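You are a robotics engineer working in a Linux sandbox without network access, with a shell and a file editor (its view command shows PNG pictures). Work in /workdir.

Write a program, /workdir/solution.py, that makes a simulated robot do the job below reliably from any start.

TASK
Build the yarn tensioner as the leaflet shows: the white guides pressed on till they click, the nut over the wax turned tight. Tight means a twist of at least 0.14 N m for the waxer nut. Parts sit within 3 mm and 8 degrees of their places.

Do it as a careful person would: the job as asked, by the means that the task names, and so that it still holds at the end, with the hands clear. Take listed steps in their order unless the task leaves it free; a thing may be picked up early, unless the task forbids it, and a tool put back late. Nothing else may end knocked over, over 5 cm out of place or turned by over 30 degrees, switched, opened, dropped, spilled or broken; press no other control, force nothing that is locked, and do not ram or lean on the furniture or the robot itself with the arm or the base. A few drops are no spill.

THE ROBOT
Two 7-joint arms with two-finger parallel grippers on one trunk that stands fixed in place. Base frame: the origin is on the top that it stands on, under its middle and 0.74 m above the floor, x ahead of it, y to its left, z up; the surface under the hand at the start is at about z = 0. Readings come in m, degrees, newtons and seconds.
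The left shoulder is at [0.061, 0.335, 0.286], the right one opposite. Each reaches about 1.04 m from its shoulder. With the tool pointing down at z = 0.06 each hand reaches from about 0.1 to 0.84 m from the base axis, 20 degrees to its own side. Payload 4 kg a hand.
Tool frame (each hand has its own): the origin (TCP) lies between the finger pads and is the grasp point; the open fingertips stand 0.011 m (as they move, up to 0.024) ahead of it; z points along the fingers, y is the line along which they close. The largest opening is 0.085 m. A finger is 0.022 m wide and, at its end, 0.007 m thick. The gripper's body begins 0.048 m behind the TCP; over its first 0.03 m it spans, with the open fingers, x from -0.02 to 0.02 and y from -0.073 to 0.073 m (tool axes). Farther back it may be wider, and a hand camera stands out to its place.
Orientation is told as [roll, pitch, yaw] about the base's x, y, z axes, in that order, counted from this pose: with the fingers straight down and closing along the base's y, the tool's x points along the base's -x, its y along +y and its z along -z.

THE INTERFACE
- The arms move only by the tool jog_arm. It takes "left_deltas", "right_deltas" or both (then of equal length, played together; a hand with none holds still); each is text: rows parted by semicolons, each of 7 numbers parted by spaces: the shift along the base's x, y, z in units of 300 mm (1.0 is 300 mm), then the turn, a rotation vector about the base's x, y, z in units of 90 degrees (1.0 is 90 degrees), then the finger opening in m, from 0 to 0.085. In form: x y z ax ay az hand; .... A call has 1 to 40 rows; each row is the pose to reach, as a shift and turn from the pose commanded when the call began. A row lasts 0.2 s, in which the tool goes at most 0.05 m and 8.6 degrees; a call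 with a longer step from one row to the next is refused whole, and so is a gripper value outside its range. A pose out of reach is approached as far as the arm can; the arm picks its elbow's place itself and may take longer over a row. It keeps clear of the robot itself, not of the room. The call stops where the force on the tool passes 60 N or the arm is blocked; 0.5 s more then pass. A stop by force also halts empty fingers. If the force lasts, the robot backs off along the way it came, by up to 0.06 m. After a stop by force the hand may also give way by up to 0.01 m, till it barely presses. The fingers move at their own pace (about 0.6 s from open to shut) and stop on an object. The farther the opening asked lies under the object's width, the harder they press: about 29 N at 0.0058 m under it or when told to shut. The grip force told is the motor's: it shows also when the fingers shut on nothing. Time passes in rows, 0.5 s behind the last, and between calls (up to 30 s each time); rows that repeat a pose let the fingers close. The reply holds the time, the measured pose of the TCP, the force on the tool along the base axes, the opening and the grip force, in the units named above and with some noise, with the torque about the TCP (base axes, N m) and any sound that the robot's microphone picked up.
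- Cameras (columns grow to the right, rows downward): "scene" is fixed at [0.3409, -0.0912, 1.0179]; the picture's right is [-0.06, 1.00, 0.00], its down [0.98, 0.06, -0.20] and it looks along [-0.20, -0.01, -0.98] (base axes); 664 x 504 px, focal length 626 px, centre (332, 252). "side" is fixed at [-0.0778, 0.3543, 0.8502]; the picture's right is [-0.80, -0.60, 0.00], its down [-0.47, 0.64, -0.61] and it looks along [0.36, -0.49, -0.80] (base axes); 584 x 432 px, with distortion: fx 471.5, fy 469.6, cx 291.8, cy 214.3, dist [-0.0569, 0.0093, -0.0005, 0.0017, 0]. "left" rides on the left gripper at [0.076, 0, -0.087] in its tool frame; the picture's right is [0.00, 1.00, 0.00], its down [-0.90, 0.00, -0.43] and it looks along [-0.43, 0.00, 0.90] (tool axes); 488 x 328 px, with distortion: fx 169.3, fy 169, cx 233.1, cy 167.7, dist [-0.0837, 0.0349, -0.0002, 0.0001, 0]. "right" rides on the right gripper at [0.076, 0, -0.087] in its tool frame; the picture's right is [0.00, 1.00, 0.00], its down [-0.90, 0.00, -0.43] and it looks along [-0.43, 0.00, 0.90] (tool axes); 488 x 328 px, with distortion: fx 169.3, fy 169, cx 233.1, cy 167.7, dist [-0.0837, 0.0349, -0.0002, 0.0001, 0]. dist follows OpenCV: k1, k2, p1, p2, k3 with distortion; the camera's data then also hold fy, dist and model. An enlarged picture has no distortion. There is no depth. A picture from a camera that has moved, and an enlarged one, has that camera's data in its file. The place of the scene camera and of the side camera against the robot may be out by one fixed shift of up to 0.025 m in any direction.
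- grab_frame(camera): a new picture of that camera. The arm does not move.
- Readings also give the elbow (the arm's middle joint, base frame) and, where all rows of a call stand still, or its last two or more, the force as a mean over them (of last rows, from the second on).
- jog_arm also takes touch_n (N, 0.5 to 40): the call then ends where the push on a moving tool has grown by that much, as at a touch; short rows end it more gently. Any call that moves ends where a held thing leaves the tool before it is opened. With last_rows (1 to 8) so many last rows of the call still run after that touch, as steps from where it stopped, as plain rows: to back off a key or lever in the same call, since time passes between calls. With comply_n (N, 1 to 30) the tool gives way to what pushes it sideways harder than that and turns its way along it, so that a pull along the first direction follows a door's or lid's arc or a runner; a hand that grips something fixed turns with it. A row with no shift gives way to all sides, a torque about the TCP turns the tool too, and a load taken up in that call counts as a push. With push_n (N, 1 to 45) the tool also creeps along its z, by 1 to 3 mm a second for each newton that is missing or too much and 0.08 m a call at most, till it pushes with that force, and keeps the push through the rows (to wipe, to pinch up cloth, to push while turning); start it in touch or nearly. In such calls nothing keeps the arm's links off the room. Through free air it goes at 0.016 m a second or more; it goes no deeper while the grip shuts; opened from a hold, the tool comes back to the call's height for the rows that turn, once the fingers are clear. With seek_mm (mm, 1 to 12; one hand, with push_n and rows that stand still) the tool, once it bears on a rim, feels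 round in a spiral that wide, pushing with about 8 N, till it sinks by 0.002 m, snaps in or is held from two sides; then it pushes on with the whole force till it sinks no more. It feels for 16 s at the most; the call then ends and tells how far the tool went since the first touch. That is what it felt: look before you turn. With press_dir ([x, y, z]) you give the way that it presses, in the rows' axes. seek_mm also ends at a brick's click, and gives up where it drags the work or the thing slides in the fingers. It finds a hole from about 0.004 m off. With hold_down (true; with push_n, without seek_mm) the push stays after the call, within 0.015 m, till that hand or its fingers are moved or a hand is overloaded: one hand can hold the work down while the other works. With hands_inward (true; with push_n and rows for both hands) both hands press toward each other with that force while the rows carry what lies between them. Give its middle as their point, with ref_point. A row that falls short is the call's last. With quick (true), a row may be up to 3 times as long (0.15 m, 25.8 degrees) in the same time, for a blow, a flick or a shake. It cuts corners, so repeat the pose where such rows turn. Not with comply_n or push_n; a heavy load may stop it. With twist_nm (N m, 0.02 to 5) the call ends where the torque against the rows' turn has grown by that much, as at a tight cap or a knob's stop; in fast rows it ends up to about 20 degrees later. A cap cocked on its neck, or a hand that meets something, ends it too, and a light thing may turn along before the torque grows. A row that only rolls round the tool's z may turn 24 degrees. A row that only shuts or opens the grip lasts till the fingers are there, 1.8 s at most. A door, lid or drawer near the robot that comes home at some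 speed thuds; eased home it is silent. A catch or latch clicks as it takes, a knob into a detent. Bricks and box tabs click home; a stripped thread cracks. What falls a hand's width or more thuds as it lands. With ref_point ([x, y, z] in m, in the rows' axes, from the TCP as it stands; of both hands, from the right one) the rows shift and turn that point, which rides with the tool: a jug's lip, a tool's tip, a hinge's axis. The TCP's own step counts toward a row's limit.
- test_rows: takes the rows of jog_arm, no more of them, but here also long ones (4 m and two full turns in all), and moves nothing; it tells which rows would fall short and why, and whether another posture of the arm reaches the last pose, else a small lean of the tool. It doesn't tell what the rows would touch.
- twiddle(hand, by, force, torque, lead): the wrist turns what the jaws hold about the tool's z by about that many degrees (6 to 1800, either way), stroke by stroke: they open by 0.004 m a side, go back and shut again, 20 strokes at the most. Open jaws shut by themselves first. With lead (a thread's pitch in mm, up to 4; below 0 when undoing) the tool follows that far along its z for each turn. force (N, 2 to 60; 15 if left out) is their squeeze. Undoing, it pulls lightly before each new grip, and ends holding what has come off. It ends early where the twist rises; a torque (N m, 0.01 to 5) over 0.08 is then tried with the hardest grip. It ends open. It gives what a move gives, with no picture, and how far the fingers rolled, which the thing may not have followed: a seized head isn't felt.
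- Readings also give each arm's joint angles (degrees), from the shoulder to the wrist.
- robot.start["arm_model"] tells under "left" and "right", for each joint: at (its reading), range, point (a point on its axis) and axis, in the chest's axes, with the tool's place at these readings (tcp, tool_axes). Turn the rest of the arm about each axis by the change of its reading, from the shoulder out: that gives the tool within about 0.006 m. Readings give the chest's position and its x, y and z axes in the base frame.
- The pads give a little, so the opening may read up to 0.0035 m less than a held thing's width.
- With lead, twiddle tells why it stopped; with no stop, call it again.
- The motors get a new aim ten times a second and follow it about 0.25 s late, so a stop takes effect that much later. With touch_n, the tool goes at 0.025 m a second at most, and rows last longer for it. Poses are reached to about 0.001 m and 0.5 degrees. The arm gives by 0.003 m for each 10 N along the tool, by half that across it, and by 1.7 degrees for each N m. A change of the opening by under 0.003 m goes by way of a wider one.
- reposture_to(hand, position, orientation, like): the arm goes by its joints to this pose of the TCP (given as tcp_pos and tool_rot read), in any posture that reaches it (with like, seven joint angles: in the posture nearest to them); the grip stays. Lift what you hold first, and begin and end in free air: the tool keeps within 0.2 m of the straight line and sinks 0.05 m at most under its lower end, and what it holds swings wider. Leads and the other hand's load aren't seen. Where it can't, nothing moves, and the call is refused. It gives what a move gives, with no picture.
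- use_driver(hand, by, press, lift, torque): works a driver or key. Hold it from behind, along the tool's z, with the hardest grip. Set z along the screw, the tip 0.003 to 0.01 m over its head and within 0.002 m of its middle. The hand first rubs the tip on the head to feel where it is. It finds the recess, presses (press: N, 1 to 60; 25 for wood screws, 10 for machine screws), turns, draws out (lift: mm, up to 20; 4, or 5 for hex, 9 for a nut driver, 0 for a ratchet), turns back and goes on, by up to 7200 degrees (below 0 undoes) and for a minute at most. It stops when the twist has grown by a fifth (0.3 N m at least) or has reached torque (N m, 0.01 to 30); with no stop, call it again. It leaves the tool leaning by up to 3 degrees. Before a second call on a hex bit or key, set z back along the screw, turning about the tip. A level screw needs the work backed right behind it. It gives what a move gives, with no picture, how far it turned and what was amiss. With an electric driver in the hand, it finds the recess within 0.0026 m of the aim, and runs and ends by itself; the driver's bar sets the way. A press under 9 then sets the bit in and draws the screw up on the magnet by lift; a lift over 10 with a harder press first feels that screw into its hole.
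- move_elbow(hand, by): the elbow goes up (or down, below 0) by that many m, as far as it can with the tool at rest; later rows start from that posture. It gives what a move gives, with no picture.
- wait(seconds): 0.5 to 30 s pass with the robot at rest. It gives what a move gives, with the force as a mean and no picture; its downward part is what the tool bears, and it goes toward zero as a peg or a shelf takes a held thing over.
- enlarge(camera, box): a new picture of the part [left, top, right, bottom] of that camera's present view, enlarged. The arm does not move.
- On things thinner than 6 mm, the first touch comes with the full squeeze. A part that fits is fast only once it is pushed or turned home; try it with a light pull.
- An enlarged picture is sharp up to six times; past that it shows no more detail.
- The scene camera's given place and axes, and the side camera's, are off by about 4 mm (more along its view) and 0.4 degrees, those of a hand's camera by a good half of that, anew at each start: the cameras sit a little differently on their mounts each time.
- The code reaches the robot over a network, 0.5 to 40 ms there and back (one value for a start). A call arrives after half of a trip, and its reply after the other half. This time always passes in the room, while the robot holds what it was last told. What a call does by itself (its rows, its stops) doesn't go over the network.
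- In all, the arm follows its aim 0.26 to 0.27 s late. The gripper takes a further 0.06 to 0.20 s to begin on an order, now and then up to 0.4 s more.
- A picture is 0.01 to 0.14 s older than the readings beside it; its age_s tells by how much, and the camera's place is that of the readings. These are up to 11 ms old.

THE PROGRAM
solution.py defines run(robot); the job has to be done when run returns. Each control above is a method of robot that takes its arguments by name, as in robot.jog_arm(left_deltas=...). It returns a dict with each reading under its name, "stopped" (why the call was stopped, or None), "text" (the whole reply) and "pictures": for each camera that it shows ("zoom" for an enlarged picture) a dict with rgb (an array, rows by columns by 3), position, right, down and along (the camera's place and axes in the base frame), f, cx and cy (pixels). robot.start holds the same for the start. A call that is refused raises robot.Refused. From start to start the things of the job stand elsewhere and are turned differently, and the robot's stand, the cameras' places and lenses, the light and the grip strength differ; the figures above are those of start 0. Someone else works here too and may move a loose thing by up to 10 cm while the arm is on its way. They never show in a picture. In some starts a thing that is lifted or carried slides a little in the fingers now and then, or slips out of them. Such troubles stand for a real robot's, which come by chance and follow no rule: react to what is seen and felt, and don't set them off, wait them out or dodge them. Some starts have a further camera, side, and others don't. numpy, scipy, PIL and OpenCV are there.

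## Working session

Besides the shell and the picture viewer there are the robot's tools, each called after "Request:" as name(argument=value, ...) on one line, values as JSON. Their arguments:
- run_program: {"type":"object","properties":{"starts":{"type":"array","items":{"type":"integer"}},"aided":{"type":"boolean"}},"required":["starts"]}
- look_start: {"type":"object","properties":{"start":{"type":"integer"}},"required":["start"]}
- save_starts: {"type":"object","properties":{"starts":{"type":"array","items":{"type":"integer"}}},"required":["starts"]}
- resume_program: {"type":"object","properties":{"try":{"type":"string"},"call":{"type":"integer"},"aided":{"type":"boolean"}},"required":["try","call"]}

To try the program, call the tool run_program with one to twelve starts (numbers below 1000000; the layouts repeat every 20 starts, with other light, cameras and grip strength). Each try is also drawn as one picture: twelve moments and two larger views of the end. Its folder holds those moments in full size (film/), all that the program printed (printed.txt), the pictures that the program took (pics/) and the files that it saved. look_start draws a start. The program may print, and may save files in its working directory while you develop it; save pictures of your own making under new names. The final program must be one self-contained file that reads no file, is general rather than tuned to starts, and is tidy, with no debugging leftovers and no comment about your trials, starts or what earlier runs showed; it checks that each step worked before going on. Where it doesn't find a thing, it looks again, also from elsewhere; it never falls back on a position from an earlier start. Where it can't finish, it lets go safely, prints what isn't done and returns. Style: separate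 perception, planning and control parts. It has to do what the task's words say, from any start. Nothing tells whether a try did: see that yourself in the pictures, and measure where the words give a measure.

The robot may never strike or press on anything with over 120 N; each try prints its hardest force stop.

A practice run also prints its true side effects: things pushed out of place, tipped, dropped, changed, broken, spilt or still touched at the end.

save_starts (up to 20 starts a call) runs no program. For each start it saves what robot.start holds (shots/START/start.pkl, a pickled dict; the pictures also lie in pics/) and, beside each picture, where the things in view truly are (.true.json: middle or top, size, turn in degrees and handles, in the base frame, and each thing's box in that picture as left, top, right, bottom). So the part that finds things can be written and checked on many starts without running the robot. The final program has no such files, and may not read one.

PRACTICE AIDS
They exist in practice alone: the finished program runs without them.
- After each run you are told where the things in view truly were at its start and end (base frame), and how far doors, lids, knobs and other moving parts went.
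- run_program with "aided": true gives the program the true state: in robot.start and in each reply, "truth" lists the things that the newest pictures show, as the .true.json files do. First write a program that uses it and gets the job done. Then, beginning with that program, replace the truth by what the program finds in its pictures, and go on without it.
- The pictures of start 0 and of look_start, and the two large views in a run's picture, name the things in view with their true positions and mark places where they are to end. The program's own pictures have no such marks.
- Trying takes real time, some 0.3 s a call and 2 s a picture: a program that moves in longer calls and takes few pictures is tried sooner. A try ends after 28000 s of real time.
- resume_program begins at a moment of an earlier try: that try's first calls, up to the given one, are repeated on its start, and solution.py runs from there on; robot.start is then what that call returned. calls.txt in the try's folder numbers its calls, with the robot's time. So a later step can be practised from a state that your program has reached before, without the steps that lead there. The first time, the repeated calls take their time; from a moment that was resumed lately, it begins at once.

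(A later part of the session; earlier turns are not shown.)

Request:
run_program(starts=[330,331,332,333,334,335,336,337,338,339])

```text
start 330: the program ran to its end; ended at 954 s after 521 calls; force stops 0; side effects: none; picture: runs/027_start330/film.png
truly, at the start (base frame, m): tensioner bed middle [0.239, 0.011, 0.032], turned -92.0 degrees; steel tension disc middle [0.412, 0.366, 0.011], turned -66.0 degrees; brass tension cup middle [0.073, 0.243, 0.005], turned 15.0 degrees; red tension weight middle [0.108, 0.046, 0.008], turned -1.0 degrees; steel tension disc middle [0.228, 0.444, 0.005], turned 86.0 degrees; brass tension cup middle [0.395, 0.257, 0.014], turned -110.0 degrees; blue tension weight middle [0.324, 0.158, 0.012], turned 76.0 degrees; wax roll middle [0.042, -0.249, 0.009], turned -98.0 degrees; wax cover middle [0.317, -0.008, 0.005], turned -4.0 degrees; porcelain yarn guide middle [0.26, -0.143, 0.017], turned 1.0 degrees; porcelain yarn guide middle [0.26, -0.214, 0.027], turned -54.0 degrees; waxer nut middle [0.329, 0.058, 0.008], turned -66.0 degrees; tensioner leaflet middle [0.54, 0.058, 0.133], turned -88.0 degrees; waxer parts board middle [0.273, -0.25, 0.005], turned -88.0 degrees; disc board middle [0.278, 0.316, 0.005], turned -88.0 degrees
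truly, at the end (base frame, m): tensioner bed middle [0.24, 0.011, 0.032], turned -92.0 degrees; steel tension disc middle [0.241, 0.074, 0.025], turned -157.0 degrees; brass tension cup middle [0.239, 0.008, 0.035], turned 44.0 degrees; red tension weight middle [0.241, 0.073, 0.04], turned 88.0 degrees; steel tension disc middle [0.24, 0.009, 0.025], turned -47.0 degrees; brass tension cup middle [0.242, 0.074, 0.035], turned 69.0 degrees; blue tension weight middle [0.24, 0.008, 0.044], turned 48.0 degrees; wax roll middle [0.238, -0.056, 0.036], turned 179.0 degrees; wax cover middle [0.238, -0.055, 0.05], turned -3.0 degrees; porcelain yarn guide middle [0.243, 0.132, 0.038], turned -15.0 degrees; porcelain yarn guide middle [0.236, -0.111, 0.038], turned -41.0 degrees; waxer nut middle [0.238, -0.056, 0.063], turned -125.0 degrees
Trouble with the blue weight on the middle post: it is no longer where it was seen.

start 331: the program ran to its end; ended at 940 s after 508 calls; force stops 0; side effects: none; picture: runs/027_start331/film.png
truly, at the start (base frame, m): tensioner bed middle [0.327, -0.027, 0.032], turned 89.0 degrees; steel tension disc middle [0.107, -0.024, 0.005], turned 58.0 degrees; brass tension cup middle [0.37, 0.185, 0.014], turned -48.0 degrees; red tension weight middle [0.494, 0.193, 0.008], turned 131.0 degrees; steel tension disc middle [0.36, 0.418, 0.005], turned 143.0 degrees; brass tension cup middle [0.417, 0.092, 0.005], turned -162.0 degrees; blue tension weight middle [0.45, -0.027, 0.012], turned -159.0 degrees; wax roll middle [0.217, -0.017, 0.009], turned 51.0 degrees; wax cover middle [0.19, -0.371, 0.012], turned 171.0 degrees; porcelain yarn guide middle [0.31, -0.232, 0.018], turned 66.0 degrees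; porcelain yarn guide middle [0.143, -0.338, 0.018], turned 39.0 degrees; waxer nut middle [0.153, -0.19, 0.008], turned 111.0 degrees; tensioner leaflet middle [0.596, -0.063, 0.133], turned -89.0 degrees; disc board middle [0.308, 0.228, 0.005], turned -91.0 degrees; waxer parts board middle [0.32, -0.377, 0.005], turned -97.0 degrees
truly, at the end (base frame, m): tensioner bed middle [0.327, -0.027, 0.032], turned 89.0 degrees; steel tension disc middle [0.327, -0.088, 0.025], turned 73.0 degrees; brass tension cup middle [0.328, -0.024, 0.035], turned -79.0 degrees; red tension weight middle [0.327, -0.089, 0.04], turned -151.0 degrees; steel tension disc middle [0.328, -0.023, 0.025], turned 32.0 degrees; brass tension cup middle [0.327, -0.088, 0.035], turned -103.0 degrees; blue tension weight middle [0.328, -0.024, 0.044], turned 98.0 degrees; wax roll middle [0.329, 0.04, 0.036], turned 89.0 degrees; wax cover middle [0.329, 0.04, 0.05], turned 130.0 degrees; porcelain yarn guide middle [0.326, -0.148, 0.038], turned 64.0 degrees; porcelain yarn guide middle [0.329, 0.095, 0.038], turned -8.0 degrees; waxer nut middle [0.328, 0.04, 0.063], turned -49.0 degrees
Trouble with the steel disc on the middle post: the steel disc has left the left fingers.

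start 332: the program ran to its end; ended at 942 s after 522 calls; force stops 0; side effects: none; picture: runs/027_start332/film.png
truly, at the start (base frame, m): tensioner bed middle [0.227, -0.032, 0.032], turned -22.0 degrees; steel tension disc middle [0.188, 0.294, 0.011], turned -174.0 degrees; brass tension cup middle [0.162, 0.105, 0.005], turned -27.0 degrees; red tension weight middle [0.331, 0.097, 0.008], turned -168.0 degrees; steel tension disc middle [0.265, 0.113, 0.005], turned -150.0 degrees; brass tension cup middle [0.197, 0.378, 0.013], turned -173.0 degrees; blue tension weight middle [0.326, 0.151, 0.012], turned -76.0 degrees; wax roll middle [0.293, -0.43, 0.014], turned 113.0 degrees; wax cover middle [0.427, -0.124, 0.005], turned 165.0 degrees; porcelain yarn guide middle [0.375, -0.305, 0.027], turned -117.0 degrees; porcelain yarn guide middle [0.158, -0.254, 0.018], turned 48.0 degrees; waxer nut middle [0.317, -0.196, 0.008], turned 11.0 degrees; tensioner leaflet middle [0.59, -0.025, 0.133], turned -87.0 degrees; disc board middle [0.325, 0.305, 0.005], turned -81.0 degrees; waxer parts board middle [0.325, -0.329, 0.005], turned -95.0 degrees
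truly, at the end (base frame, m): tensioner bed middle [0.227, -0.033, 0.032], turned -22.0 degrees; steel tension disc middle [0.23, -0.034, 0.025], turned 161.0 degrees; brass tension cup middle [0.229, -0.033, 0.035], turned -48.0 degrees; red tension weight middle [0.169, -0.01, 0.04], turned 86.0 degrees; steel tension disc middle [0.17, -0.009, 0.025], turned 143.0 degrees; brass tension cup middle [0.17, -0.01, 0.035], turned 63.0 degrees; blue tension weight middle [0.23, -0.034, 0.044], turned -163.0 degrees; wax roll middle [0.29, -0.058, 0.036], turned 158.0 degrees; wax cover middle [0.29, -0.058, 0.05], turned -158.0 degrees; porcelain yarn guide middle [0.34, -0.078, 0.038], turned -109.0 degrees; porcelain yarn guide middle [0.115, 0.013, 0.038], turned 27.0 degrees; waxer nut middle [0.289, -0.058, 0.063], turned 5.0 degrees

start 333: the program ran to its end; ended at 952 s after 505 calls; force stops 0; side effects: none; picture: runs/027_start333/film.png
truly, at the start (base frame, m): tensioner bed middle [0.314, -0.266, 0.032], turned -175.0 degrees; steel tension disc middle [0.336, -0.02, 0.011], turned 13.0 degrees; brass tension cup middle [0.47, -0.055, 0.005], turned 171.0 degrees; red tension weight middle [0.492, 0.235, 0.008], turned 79.0 degrees; steel tension disc middle [0.196, -0.148, 0.005], turned 63.0 degrees; brass tension cup middle [0.122, 0.061, 0.005], turned 35.0 degrees; blue tension weight middle [0.338, -0.171, 0.012], turned -143.0 degrees; wax roll middle [0.432, -0.378, 0.009], turned 35.0 degrees; wax cover middle [0.256, -0.391, 0.005], turned 70.0 degrees; porcelain yarn guide middle [0.409, -0.176, 0.018], turned 98.0 degrees; porcelain yarn guide middle [0.5, -0.362, 0.018], turned -80.0 degrees; waxer nut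 middle [0.491, -0.44, 0.011], turned 24.0 degrees; tensioner leaflet middle [0.64, -0.197, 0.133], turned -91.0 degrees; disc board middle [0.365, 0.08, 0.005], turned -90.0 degrees; waxer parts board middle [0.355, -0.525, 0.005], turned -95.0 degrees
truly, at the end (base frame, m): tensioner bed middle [0.313, -0.265, 0.032], turned -175.0 degrees; steel tension disc middle [0.31, -0.265, 0.025], turned -89.0 degrees; brass tension cup middle [0.375, -0.26, 0.035], turned 101.0 degrees; red tension weight middle [0.375, -0.259, 0.04], turned -65.0 degrees; steel tension disc middle [0.375, -0.26, 0.025], turned -53.0 degrees; brass tension cup middle [0.311, -0.265, 0.035], turned -75.0 degrees; blue tension weight middle [0.311, -0.265, 0.044], turned 135.0 degrees; wax roll middle [0.247, -0.271, 0.036], turned 5.0 degrees; wax cover middle [0.247, -0.271, 0.05], turned 46.0 degrees; porcelain yarn guide middle [0.434, -0.255, 0.038], turned 14.0 degrees; porcelain yarn guide middle [0.192, -0.276, 0.038], turned -164.0 degrees; waxer nut middle [0.247, -0.271, 0.063], turned 53.0 degrees
Trouble with the steel disc on the middle post: it is no longer where it was seen.

start 334: the program ran to its end; ended at 858 s after 479 calls; force stops 0; side effects: none; picture: runs/027_start334/film.png
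truly, at the start (base frame, m): tensioner bed middle [0.298, -0.17, 0.032], turned -91.0 degrees; steel tension disc middle [0.17, -0.062, 0.005], turned -178.0 degrees; brass tension cup middle [0.386, -0.116, 0.005], turned 64.0 degrees; red tension weight middle [0.422, 0.028, 0.017], turned 38.0 degrees; steel tension disc middle [0.39, -0.029, 0.005], turned -168.0 degrees; brass tension cup middle [0.42, -0.203, 0.005], turned 122.0 degrees; blue tension weight middle [0.443, -0.052, 0.012], turned 20.0 degrees; wax roll middle [0.539, -0.448, 0.009], turned -69.0 degrees; wax cover middle [0.184, -0.498, 0.014], turned 13.0 degrees; porcelain yarn guide middle [0.22, -0.232, 0.018], turned 96.0 degrees; porcelain yarn guide middle [0.488, -0.546, 0.018], turned 155.0 degrees; waxer nut middle [0.18, -0.285, 0.008], turned -103.0 degrees; waxer parts board middle [0.298, -0.446, 0.005], turned -98.0 degrees; tensioner leaflet middle [0.585, -0.16, 0.133], turned -90.0 degrees; disc board middle [0.316, 0.118, 0.005], turned -90.0 degrees
truly, at the end (base frame, m): tensioner bed middle [0.298, -0.17, 0.032], turned -91.0 degrees; steel tension disc middle [0.298, -0.173, 0.025], turned -119.0 degrees; brass tension cup middle [0.298, -0.108, 0.035], turned 60.0 degrees; red tension weight middle [0.299, -0.109, 0.04], turned -66.0 degrees; steel tension disc middle [0.298, -0.108, 0.025], turned 58.0 degrees; brass tension cup middle [0.298, -0.173, 0.035], turned 0.0 degrees; blue tension weight middle [0.298, -0.173, 0.044], turned -71.0 degrees; wax roll middle [0.297, -0.237, 0.036], turned 90.0 degrees; wax cover middle [0.297, -0.237, 0.05], turned 88.0 degrees; porcelain yarn guide middle [0.3, -0.049, 0.038], turned 65.0 degrees; porcelain yarn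 guide middle [0.296, -0.292, 0.038], turned -56.0 degrees; waxer nut middle [0.297, -0.237, 0.063], turned 109.0 degrees
Trouble with the brass cup on the outer post: the right fingers did not get the brass cup.

start 335: the program ran to its end; ended at 886 s after 502 calls; force stops 0; side effects: none; picture: runs/027_start335/film.png
truly, at the start (base frame, m): tensioner bed middle [0.209, 0.069, 0.032], turned 174.0 degrees; steel tension disc middle [0.175, 0.301, 0.005], turned 141.0 degrees; brass tension cup middle [0.306, 0.271, 0.005], turned 83.0 degrees; red tension weight middle [0.467, 0.082, 0.008], turned -6.0 degrees; steel tension disc middle [0.466, 0.443, 0.013], turned 173.0 degrees; brass tension cup middle [0.34, 0.167, 0.005], turned 127.0 degrees; blue tension weight middle [0.274, 0.158, 0.012], turned 30.0 degrees; wax roll middle [0.433, -0.144, 0.018], turned -120.0 degrees; wax cover middle [0.419, -0.252, 0.005], turned -58.0 degrees; porcelain yarn guide middle [0.307, -0.254, 0.018], turned 92.0 degrees; porcelain yarn guide middle [0.566, -0.088, 0.018], turned 164.0 degrees; waxer nut middle [0.459, -0.001, 0.011], turned -64.0 degrees; tensioner leaflet middle [0.628, 0.168, 0.133], turned -91.0 degrees; waxer parts board middle [0.365, -0.1, 0.005], turned -90.0 degrees; disc board middle [0.344, 0.48, 0.005], turned -104.0 degrees
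truly, at the end (base frame, m): tensioner bed middle [0.209, 0.069, 0.032], turned 174.0 degrees; steel tension disc middle [0.27, 0.063, 0.025], turned -149.0 degrees; brass tension cup middle [0.206, 0.069, 0.035], turned -70.0 degrees; red tension weight middle [0.27, 0.063, 0.04], turned -37.0 degrees; steel tension disc middle [0.206, 0.069, 0.025], turned -119.0 degrees; brass tension cup middle [0.27, 0.063, 0.035], turned 61.0 degrees; blue tension weight middle [0.206, 0.069, 0.044], turned -76.0 degrees; wax roll middle [0.142, 0.075, 0.036], turned -95.0 degrees; wax cover middle [0.142, 0.075, 0.05], turned -78.0 degrees; porcelain yarn guide middle [0.087, 0.081, 0.038], turned 86.0 degrees; porcelain yarn guide middle [0.329, 0.057, 0.038], turned 145.0 degrees; waxer nut middle [0.142, 0.075, 0.063], turned 115.0 degrees

start 336: the program ran to its end; ended at 982 s after 507 calls; force stops 0; side effects: none; picture: runs/027_start336/film.png
truly, at the start (base frame, m): tensioner bed middle [0.306, -0.005, 0.032], turned -86.0 degrees; steel tension disc middle [0.4, 0.342, 0.011], turned 82.0 degrees; brass tension cup middle [0.453, 0.256, 0.005], turned 44.0 degrees; red tension weight middle [0.104, 0.053, 0.008], turned -76.0 degrees; steel tension disc middle [0.205, 0.081, 0.005], turned -148.0 degrees; brass tension cup middle [0.223, 0.188, 0.013], turned -48.0 degrees; blue tension weight middle [0.032, 0.192, 0.012], turned -110.0 degrees; wax roll middle [0.203, -0.089, 0.009], turned 16.0 degrees; wax cover middle [0.175, -0.231, 0.014], turned -22.0 degrees; porcelain yarn guide middle [0.009, -0.216, 0.018], turned -101.0 degrees; porcelain yarn guide middle [0.288, -0.304, 0.027], turned 98.0 degrees; waxer nut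 middle [0.077, -0.246, 0.008], turned -46.0 degrees; tensioner leaflet middle [0.535, -0.01, 0.133], turned -90.0 degrees; disc board middle [0.265, 0.28, 0.005], turned -90.0 degrees; waxer parts board middle [0.273, -0.29, 0.005], turned -95.0 degrees
truly, at the end (base frame, m): tensioner bed middle [0.305, -0.005, 0.032], turned -86.0 degrees; steel tension disc middle [0.304, -0.008, 0.025], turned -5.0 degrees; brass tension cup middle [0.304, -0.008, 0.035], turned -132.0 degrees; red tension weight middle [0.3, 0.056, 0.04], turned -178.0 degrees; steel tension disc middle [0.3, 0.056, 0.025], turned -161.0 degrees; brass tension cup middle [0.3, 0.056, 0.035], turned -46.0 degrees; blue tension weight middle [0.304, -0.008, 0.044], turned 84.0 degrees; wax roll middle [0.309, -0.072, 0.036], turned 4.0 degrees; wax cover middle [0.309, -0.072, 0.05], turned -138.0 degrees; porcelain yarn guide middle [0.313, -0.127, 0.038], turned -67.0 degrees; porcelain yarn guide middle [0.297, 0.115, 0.038], turned -4.0 degrees; waxer nut middle [0.309, -0.072, 0.063], turned 124.0 degrees

start 337: the program ran to its end; ended at 1001 s after 546 calls; force stops 0; side effects: none; picture: runs/027_start337/film.png
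truly, at the start (base frame, m): tensioner bed middle [0.198, -0.053, 0.032], turned -180.0 degrees; steel tension disc middle [0.487, 0.373, 0.01], turned -46.0 degrees; brass tension cup middle [0.146, 0.43, 0.005], turned 138.0 degrees; red tension weight middle [0.353, 0.353, 0.017], turned 148.0 degrees; steel tension disc middle [0.274, 0.5, 0.005], turned -66.0 degrees; brass tension cup middle [0.235, 0.345, 0.014], turned 5.0 degrees; blue tension weight middle [0.315, 0.148, 0.012], turned 103.0 degrees; wax roll middle [0.191, 0.048, 0.009], turned -14.0 degrees; wax cover middle [0.378, -0.306, 0.014], turned 1.0 degrees; porcelain yarn guide middle [0.383, -0.123, 0.009], turned -6.0 degrees; porcelain yarn guide middle [0.44, -0.069, 0.018], turned 77.0 degrees; waxer nut middle [0.13, -0.162, 0.008], turned -160.0 degrees; tensioner leaflet middle [0.584, 0.056, 0.133], turned -90.0 degrees; waxer parts board middle [0.34, -0.229, 0.005], turned -94.0 degrees; disc board middle [0.336, 0.307, 0.005], turned -96.0 degrees
truly, at the end (base frame, m): tensioner bed middle [0.198, -0.053, 0.032], turned -180.0 degrees; steel tension disc middle [0.259, -0.053, 0.025], turned 32.0 degrees; brass tension cup middle [0.196, -0.053, 0.035], turned 123.0 degrees; red tension weight middle [0.26, -0.052, 0.04], turned -167.0 degrees; steel tension disc middle [0.195, -0.054, 0.025], turned -22.0 degrees; brass tension cup middle [0.259, -0.053, 0.035], turned -113.0 degrees; blue tension weight middle [0.195, -0.053, 0.044], turned -139.0 degrees; wax roll middle [0.131, -0.054, 0.036], turned 0.0 degrees; wax cover middle [0.131, -0.053, 0.05], turned 0.0 degrees; porcelain yarn guide middle [0.319, -0.053, 0.038], turned 139.0 degrees; porcelain yarn guide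 middle [0.076, -0.054, 0.038], turned -74.0 degrees; waxer nut middle [0.131, -0.054, 0.063], turned 32.0 degrees
Trouble with the steel disc on the outer post: it is no longer where it was seen.

start 338: the program ran to its end; ended at 981 s after 542 calls; force stops 0; side effects: none; picture: runs/027_start338/film.png
truly, at the start (base frame, m): tensioner bed middle [0.379, -0.03, 0.032], turned 32.0 degrees; steel tension disc middle [0.171, 0.204, 0.005], turned -71.0 degrees; brass tension cup middle [0.541, 0.365, 0.005], turned 95.0 degrees; red tension weight middle [0.435, 0.16, 0.008], turned -93.0 degrees; steel tension disc middle [0.211, 0.137, 0.005], turned -110.0 degrees; brass tension cup middle [0.301, 0.297, 0.014], turned 36.0 degrees; blue tension weight middle [0.348, 0.188, 0.012], turned 11.0 degrees; wax roll middle [0.133, 0.014, 0.009], turned 110.0 degrees; wax cover middle [0.149, -0.115, 0.005], turned 58.0 degrees; porcelain yarn guide middle [0.294, -0.368, 0.009], turned 2.0 degrees; porcelain yarn guide middle [0.542, -0.241, 0.018], turned -64.0 degrees; waxer nut middle [0.589, -0.253, 0.008], turned -31.0 degrees; tensioner leaflet middle [0.635, 0.04, 0.133], turned -90.0 degrees; disc board middle [0.339, 0.356, 0.005], turned -82.0 degrees; waxer parts board middle [0.365, -0.25, 0.005], turned -90.0 degrees
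truly, at the end (base frame, m): tensioner bed middle [0.379, -0.03, 0.032], turned 32.0 degrees; steel tension disc middle [0.382, -0.028, 0.025], turned -113.0 degrees; brass tension cup middle [0.382, -0.029, 0.035], turned 110.0 degrees; red tension weight middle [0.327, -0.062, 0.04], turned 61.0 degrees; steel tension disc middle [0.327, -0.063, 0.025], turned 163.0 degrees; brass tension cup middle [0.326, -0.063, 0.035], turned -81.0 degrees; blue tension weight middle [0.382, -0.028, 0.044], turned 61.0 degrees; wax roll middle [0.437, 0.005, 0.036], turned 121.0 degrees; wax cover middle [0.437, 0.005, 0.05], turned 135.0 degrees; porcelain yarn guide middle [0.276, -0.093, 0.038], turned -1.0 degrees; porcelain yarn guide middle [0.483, 0.034, 0.038], turned -122.0 degrees; waxer nut middle [0.436, 0.005, 0.063], turned -60.0 degrees

start 339: the program ran to its end; ended at 974 s after 520 calls; force stops 0; side effects: none; picture: runs/027_start339/film.png
truly, at the start (base frame, m): tensioner bed middle [0.176, -0.135, 0.032], turned -3.0 degrees; steel tension disc middle [0.368, 0.06, 0.005], turned 46.0 degrees; brass tension cup middle [0.386, 0.381, 0.013], turned -18.0 degrees; red tension weight middle [0.455, 0.036, 0.008], turned 72.0 degrees; steel tension disc middle [0.323, 0.287, 0.014], turned 141.0 degrees; brass tension cup middle [0.473, 0.195, 0.014], turned 24.0 degrees; blue tension weight middle [0.27, 0.063, 0.012], turned -78.0 degrees; wax roll middle [0.301, -0.224, 0.018], turned -64.0 degrees; wax cover middle [0.439, -0.186, 0.005], turned -63.0 degrees; porcelain yarn guide middle [0.254, -0.366, 0.027], turned -46.0 degrees; porcelain yarn guide middle [0.48, -0.062, 0.018], turned -142.0 degrees; waxer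 nut middle [0.42, -0.068, 0.008], turned -6.0 degrees; tensioner leaflet middle [0.635, -0.01, 0.133], turned -90.0 degrees; waxer parts board middle [0.352, -0.303, 0.005], turned -95.0 degrees; disc board middle [0.36, 0.289, 0.005], turned -95.0 degrees
truly, at the end (base frame, m): tensioner bed middle [0.176, -0.135, 0.032], turned -3.0 degrees; steel tension disc middle [0.115, -0.131, 0.025], turned -107.0 degrees; brass tension cup middle [0.179, -0.135, 0.035], turned -78.0 degrees; red tension weight middle [0.114, -0.131, 0.04], turned -151.0 degrees; steel tension disc middle [0.179, -0.135, 0.025], turned -12.0 degrees; brass tension cup middle [0.114, -0.131, 0.035], turned -144.0 degrees; blue tension weight middle [0.179, -0.135, 0.044], turned 154.0 degrees; wax roll middle [0.243, -0.138, 0.036], turned 177.0 degrees; wax cover middle [0.243, -0.138, 0.05], turned -97.0 degrees; porcelain yarn guide middle [0.055, -0.128, 0.038], turned 14.0 degrees; porcelain yarn guide middle [0.298, -0.141, 0.038], turned 79.0 degrees; waxer nut middle [0.243, -0.138, 0.063], turned -149.0 degrees
Trouble with the red weight on the outer post: it is no longer where it was seen.
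```

```bash
cd /workdir; md5sum solution.py runs/027_start339/solution.py runs/026_start320/solution.py; grep -c "Not done\|Giving up" runs/02[67]_start3*/printed.txt | tr '\n' ' '; echo; ls runs/027_start335/film; grep -n "#" solution.py | grep -v "=====" | cut -c1-150; sed -n 1,20p solution.py
```

```text
b191fe7c498b24fdc08d9dc0d1513a14  solution.py
b191fe7c498b24fdc08d9dc0d1513a14  runs/027_start339/solution.py
b191fe7c498b24fdc08d9dc0d1513a14  runs/026_start320/solution.py
runs/026_start320/printed.txt:0 runs/026_start321/printed.txt:0 runs/026_start322/printed.txt:0 runs/026_start323/printed.txt:0 runs/026_start324/printed.txt:0 runs/026_start325/printed.txt:0 runs/026_start326/printed.txt:0 runs/026_start327/printed.txt:0 runs/026_start328/printed.txt:0 runs/026_start329/printed.txt:0 runs/027_start330/printed.txt:0 runs/027_start331/printed.txt:0 runs/027_start332/printed.txt:0 runs/027_start333/printed.txt:0 runs/027_start334/printed.txt:0 runs/027_start335/printed.txt:0 runs/027_start336/printed.txt:0 runs/027_start337/printed.txt:0 runs/027_start338/printed.txt:0 runs/027_start339/printed.txt:0 
00_0s.png
01_30s.png
02_68s.png
03_122s.png
04_154s.png
05_224s.png
06_283s.png
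07_389s.png
08_483s.png
09_595s.png
10_825s.png
11_886s.png
21:# Geometry
237:# The things of the job
311:# The bed's frame lies on the bench under its middle, with x toward the waxer; sizes in mm.
375:# The leaflet's frame lies in the middle of its lower edge, with y away from the robot.
512:# Perception
1093:# Planning
1105:LEVER = np.repeat([1, 0.1], 3)  # weighs a shift against a turn
1127:        self.limits[4] = -90, 90  # Beyond this, inverse() turns the wrist over.
1716:# Control
1720:GIVE = 0.3 * MM  # for each newton along the tool
1750:        if reply.get("stopped"):  # A stop makes both arms hold the poses that they are in.
1917:# The job
1921:SNUG, TIGHT, TWIST_RESERVE, TWIST_NOISE = 0.07, 0.14, 0.05, 0.03  # N m
1957:    # Moving about
1970:        for arm in 2 * list(self.arms.values()):  # At first, one may be in the other's way.
2027:    # Finding things
2182:    # Handling parts
2202:                self.visited.add(seat)  # It may have fallen onto its post.
2432:    # Checking and mending
"""Builds the yarn tensioner of the leaflet with a two-armed robot.

The file has five parts: the geometry of the job, perception (pictures to poses), planning
(poses to collision-free motions), control (motions to robot calls) and the job itself.
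Lengths are in m and angles in degrees, in the robot's base frame unless a name says otherwise.
"""
from collections import deque
from contextlib import suppress
from dataclasses import dataclass, field
from functools import cached_property, lru_cache
from itertools import chain, islice, product

import cv2
import numpy as np
from numpy.lib.stride_tricks import sliding_window_view
from scipy.linalg import block_diag
from scipy.sparse.csgraph import dijkstra
from scipy.spatial.transform import Rotation

# ======================================================================================
```

View /workdir/runs/027_start331/film.png

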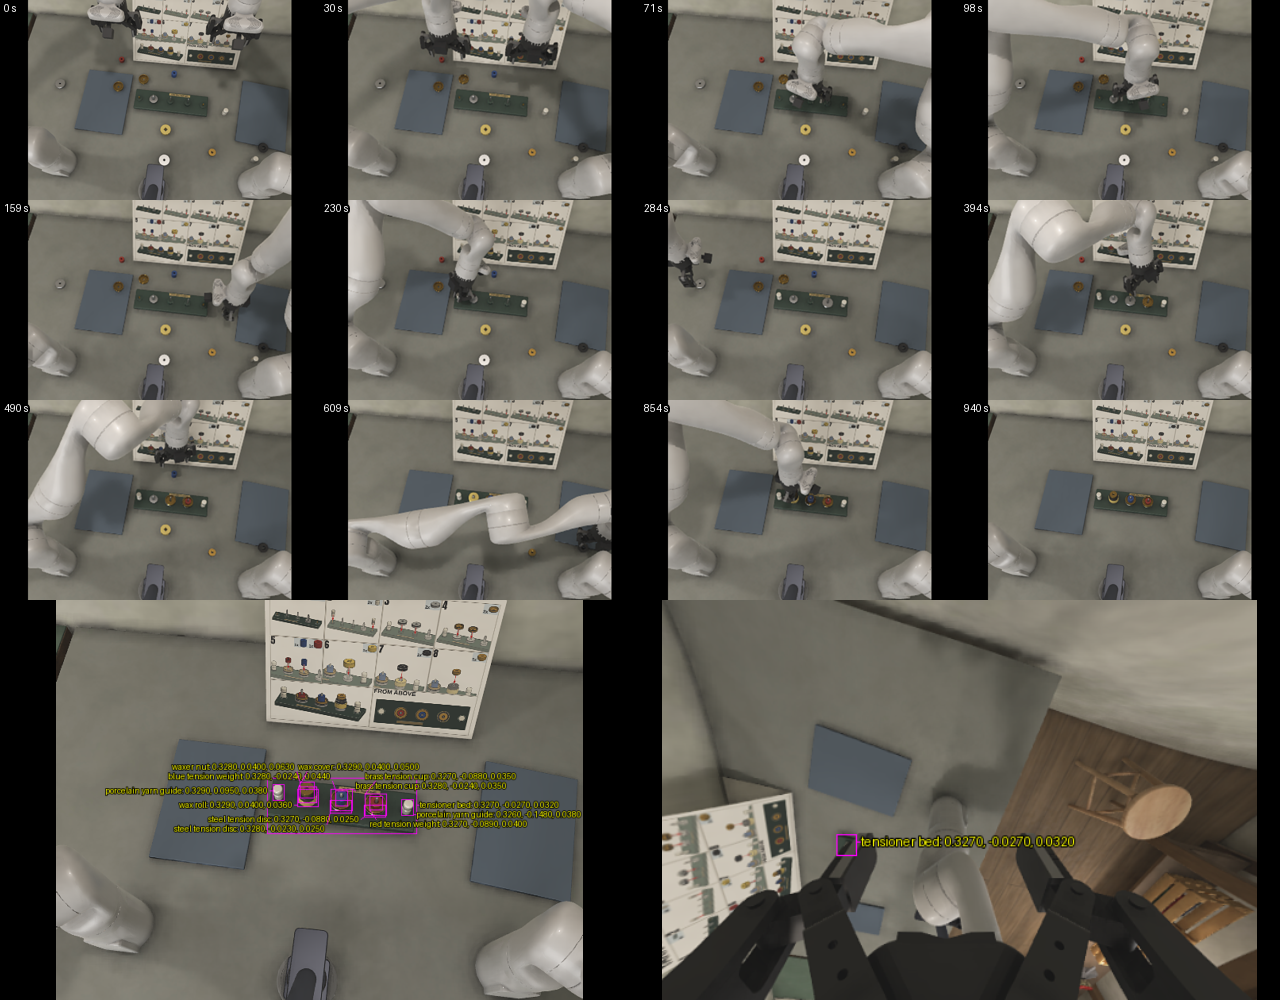

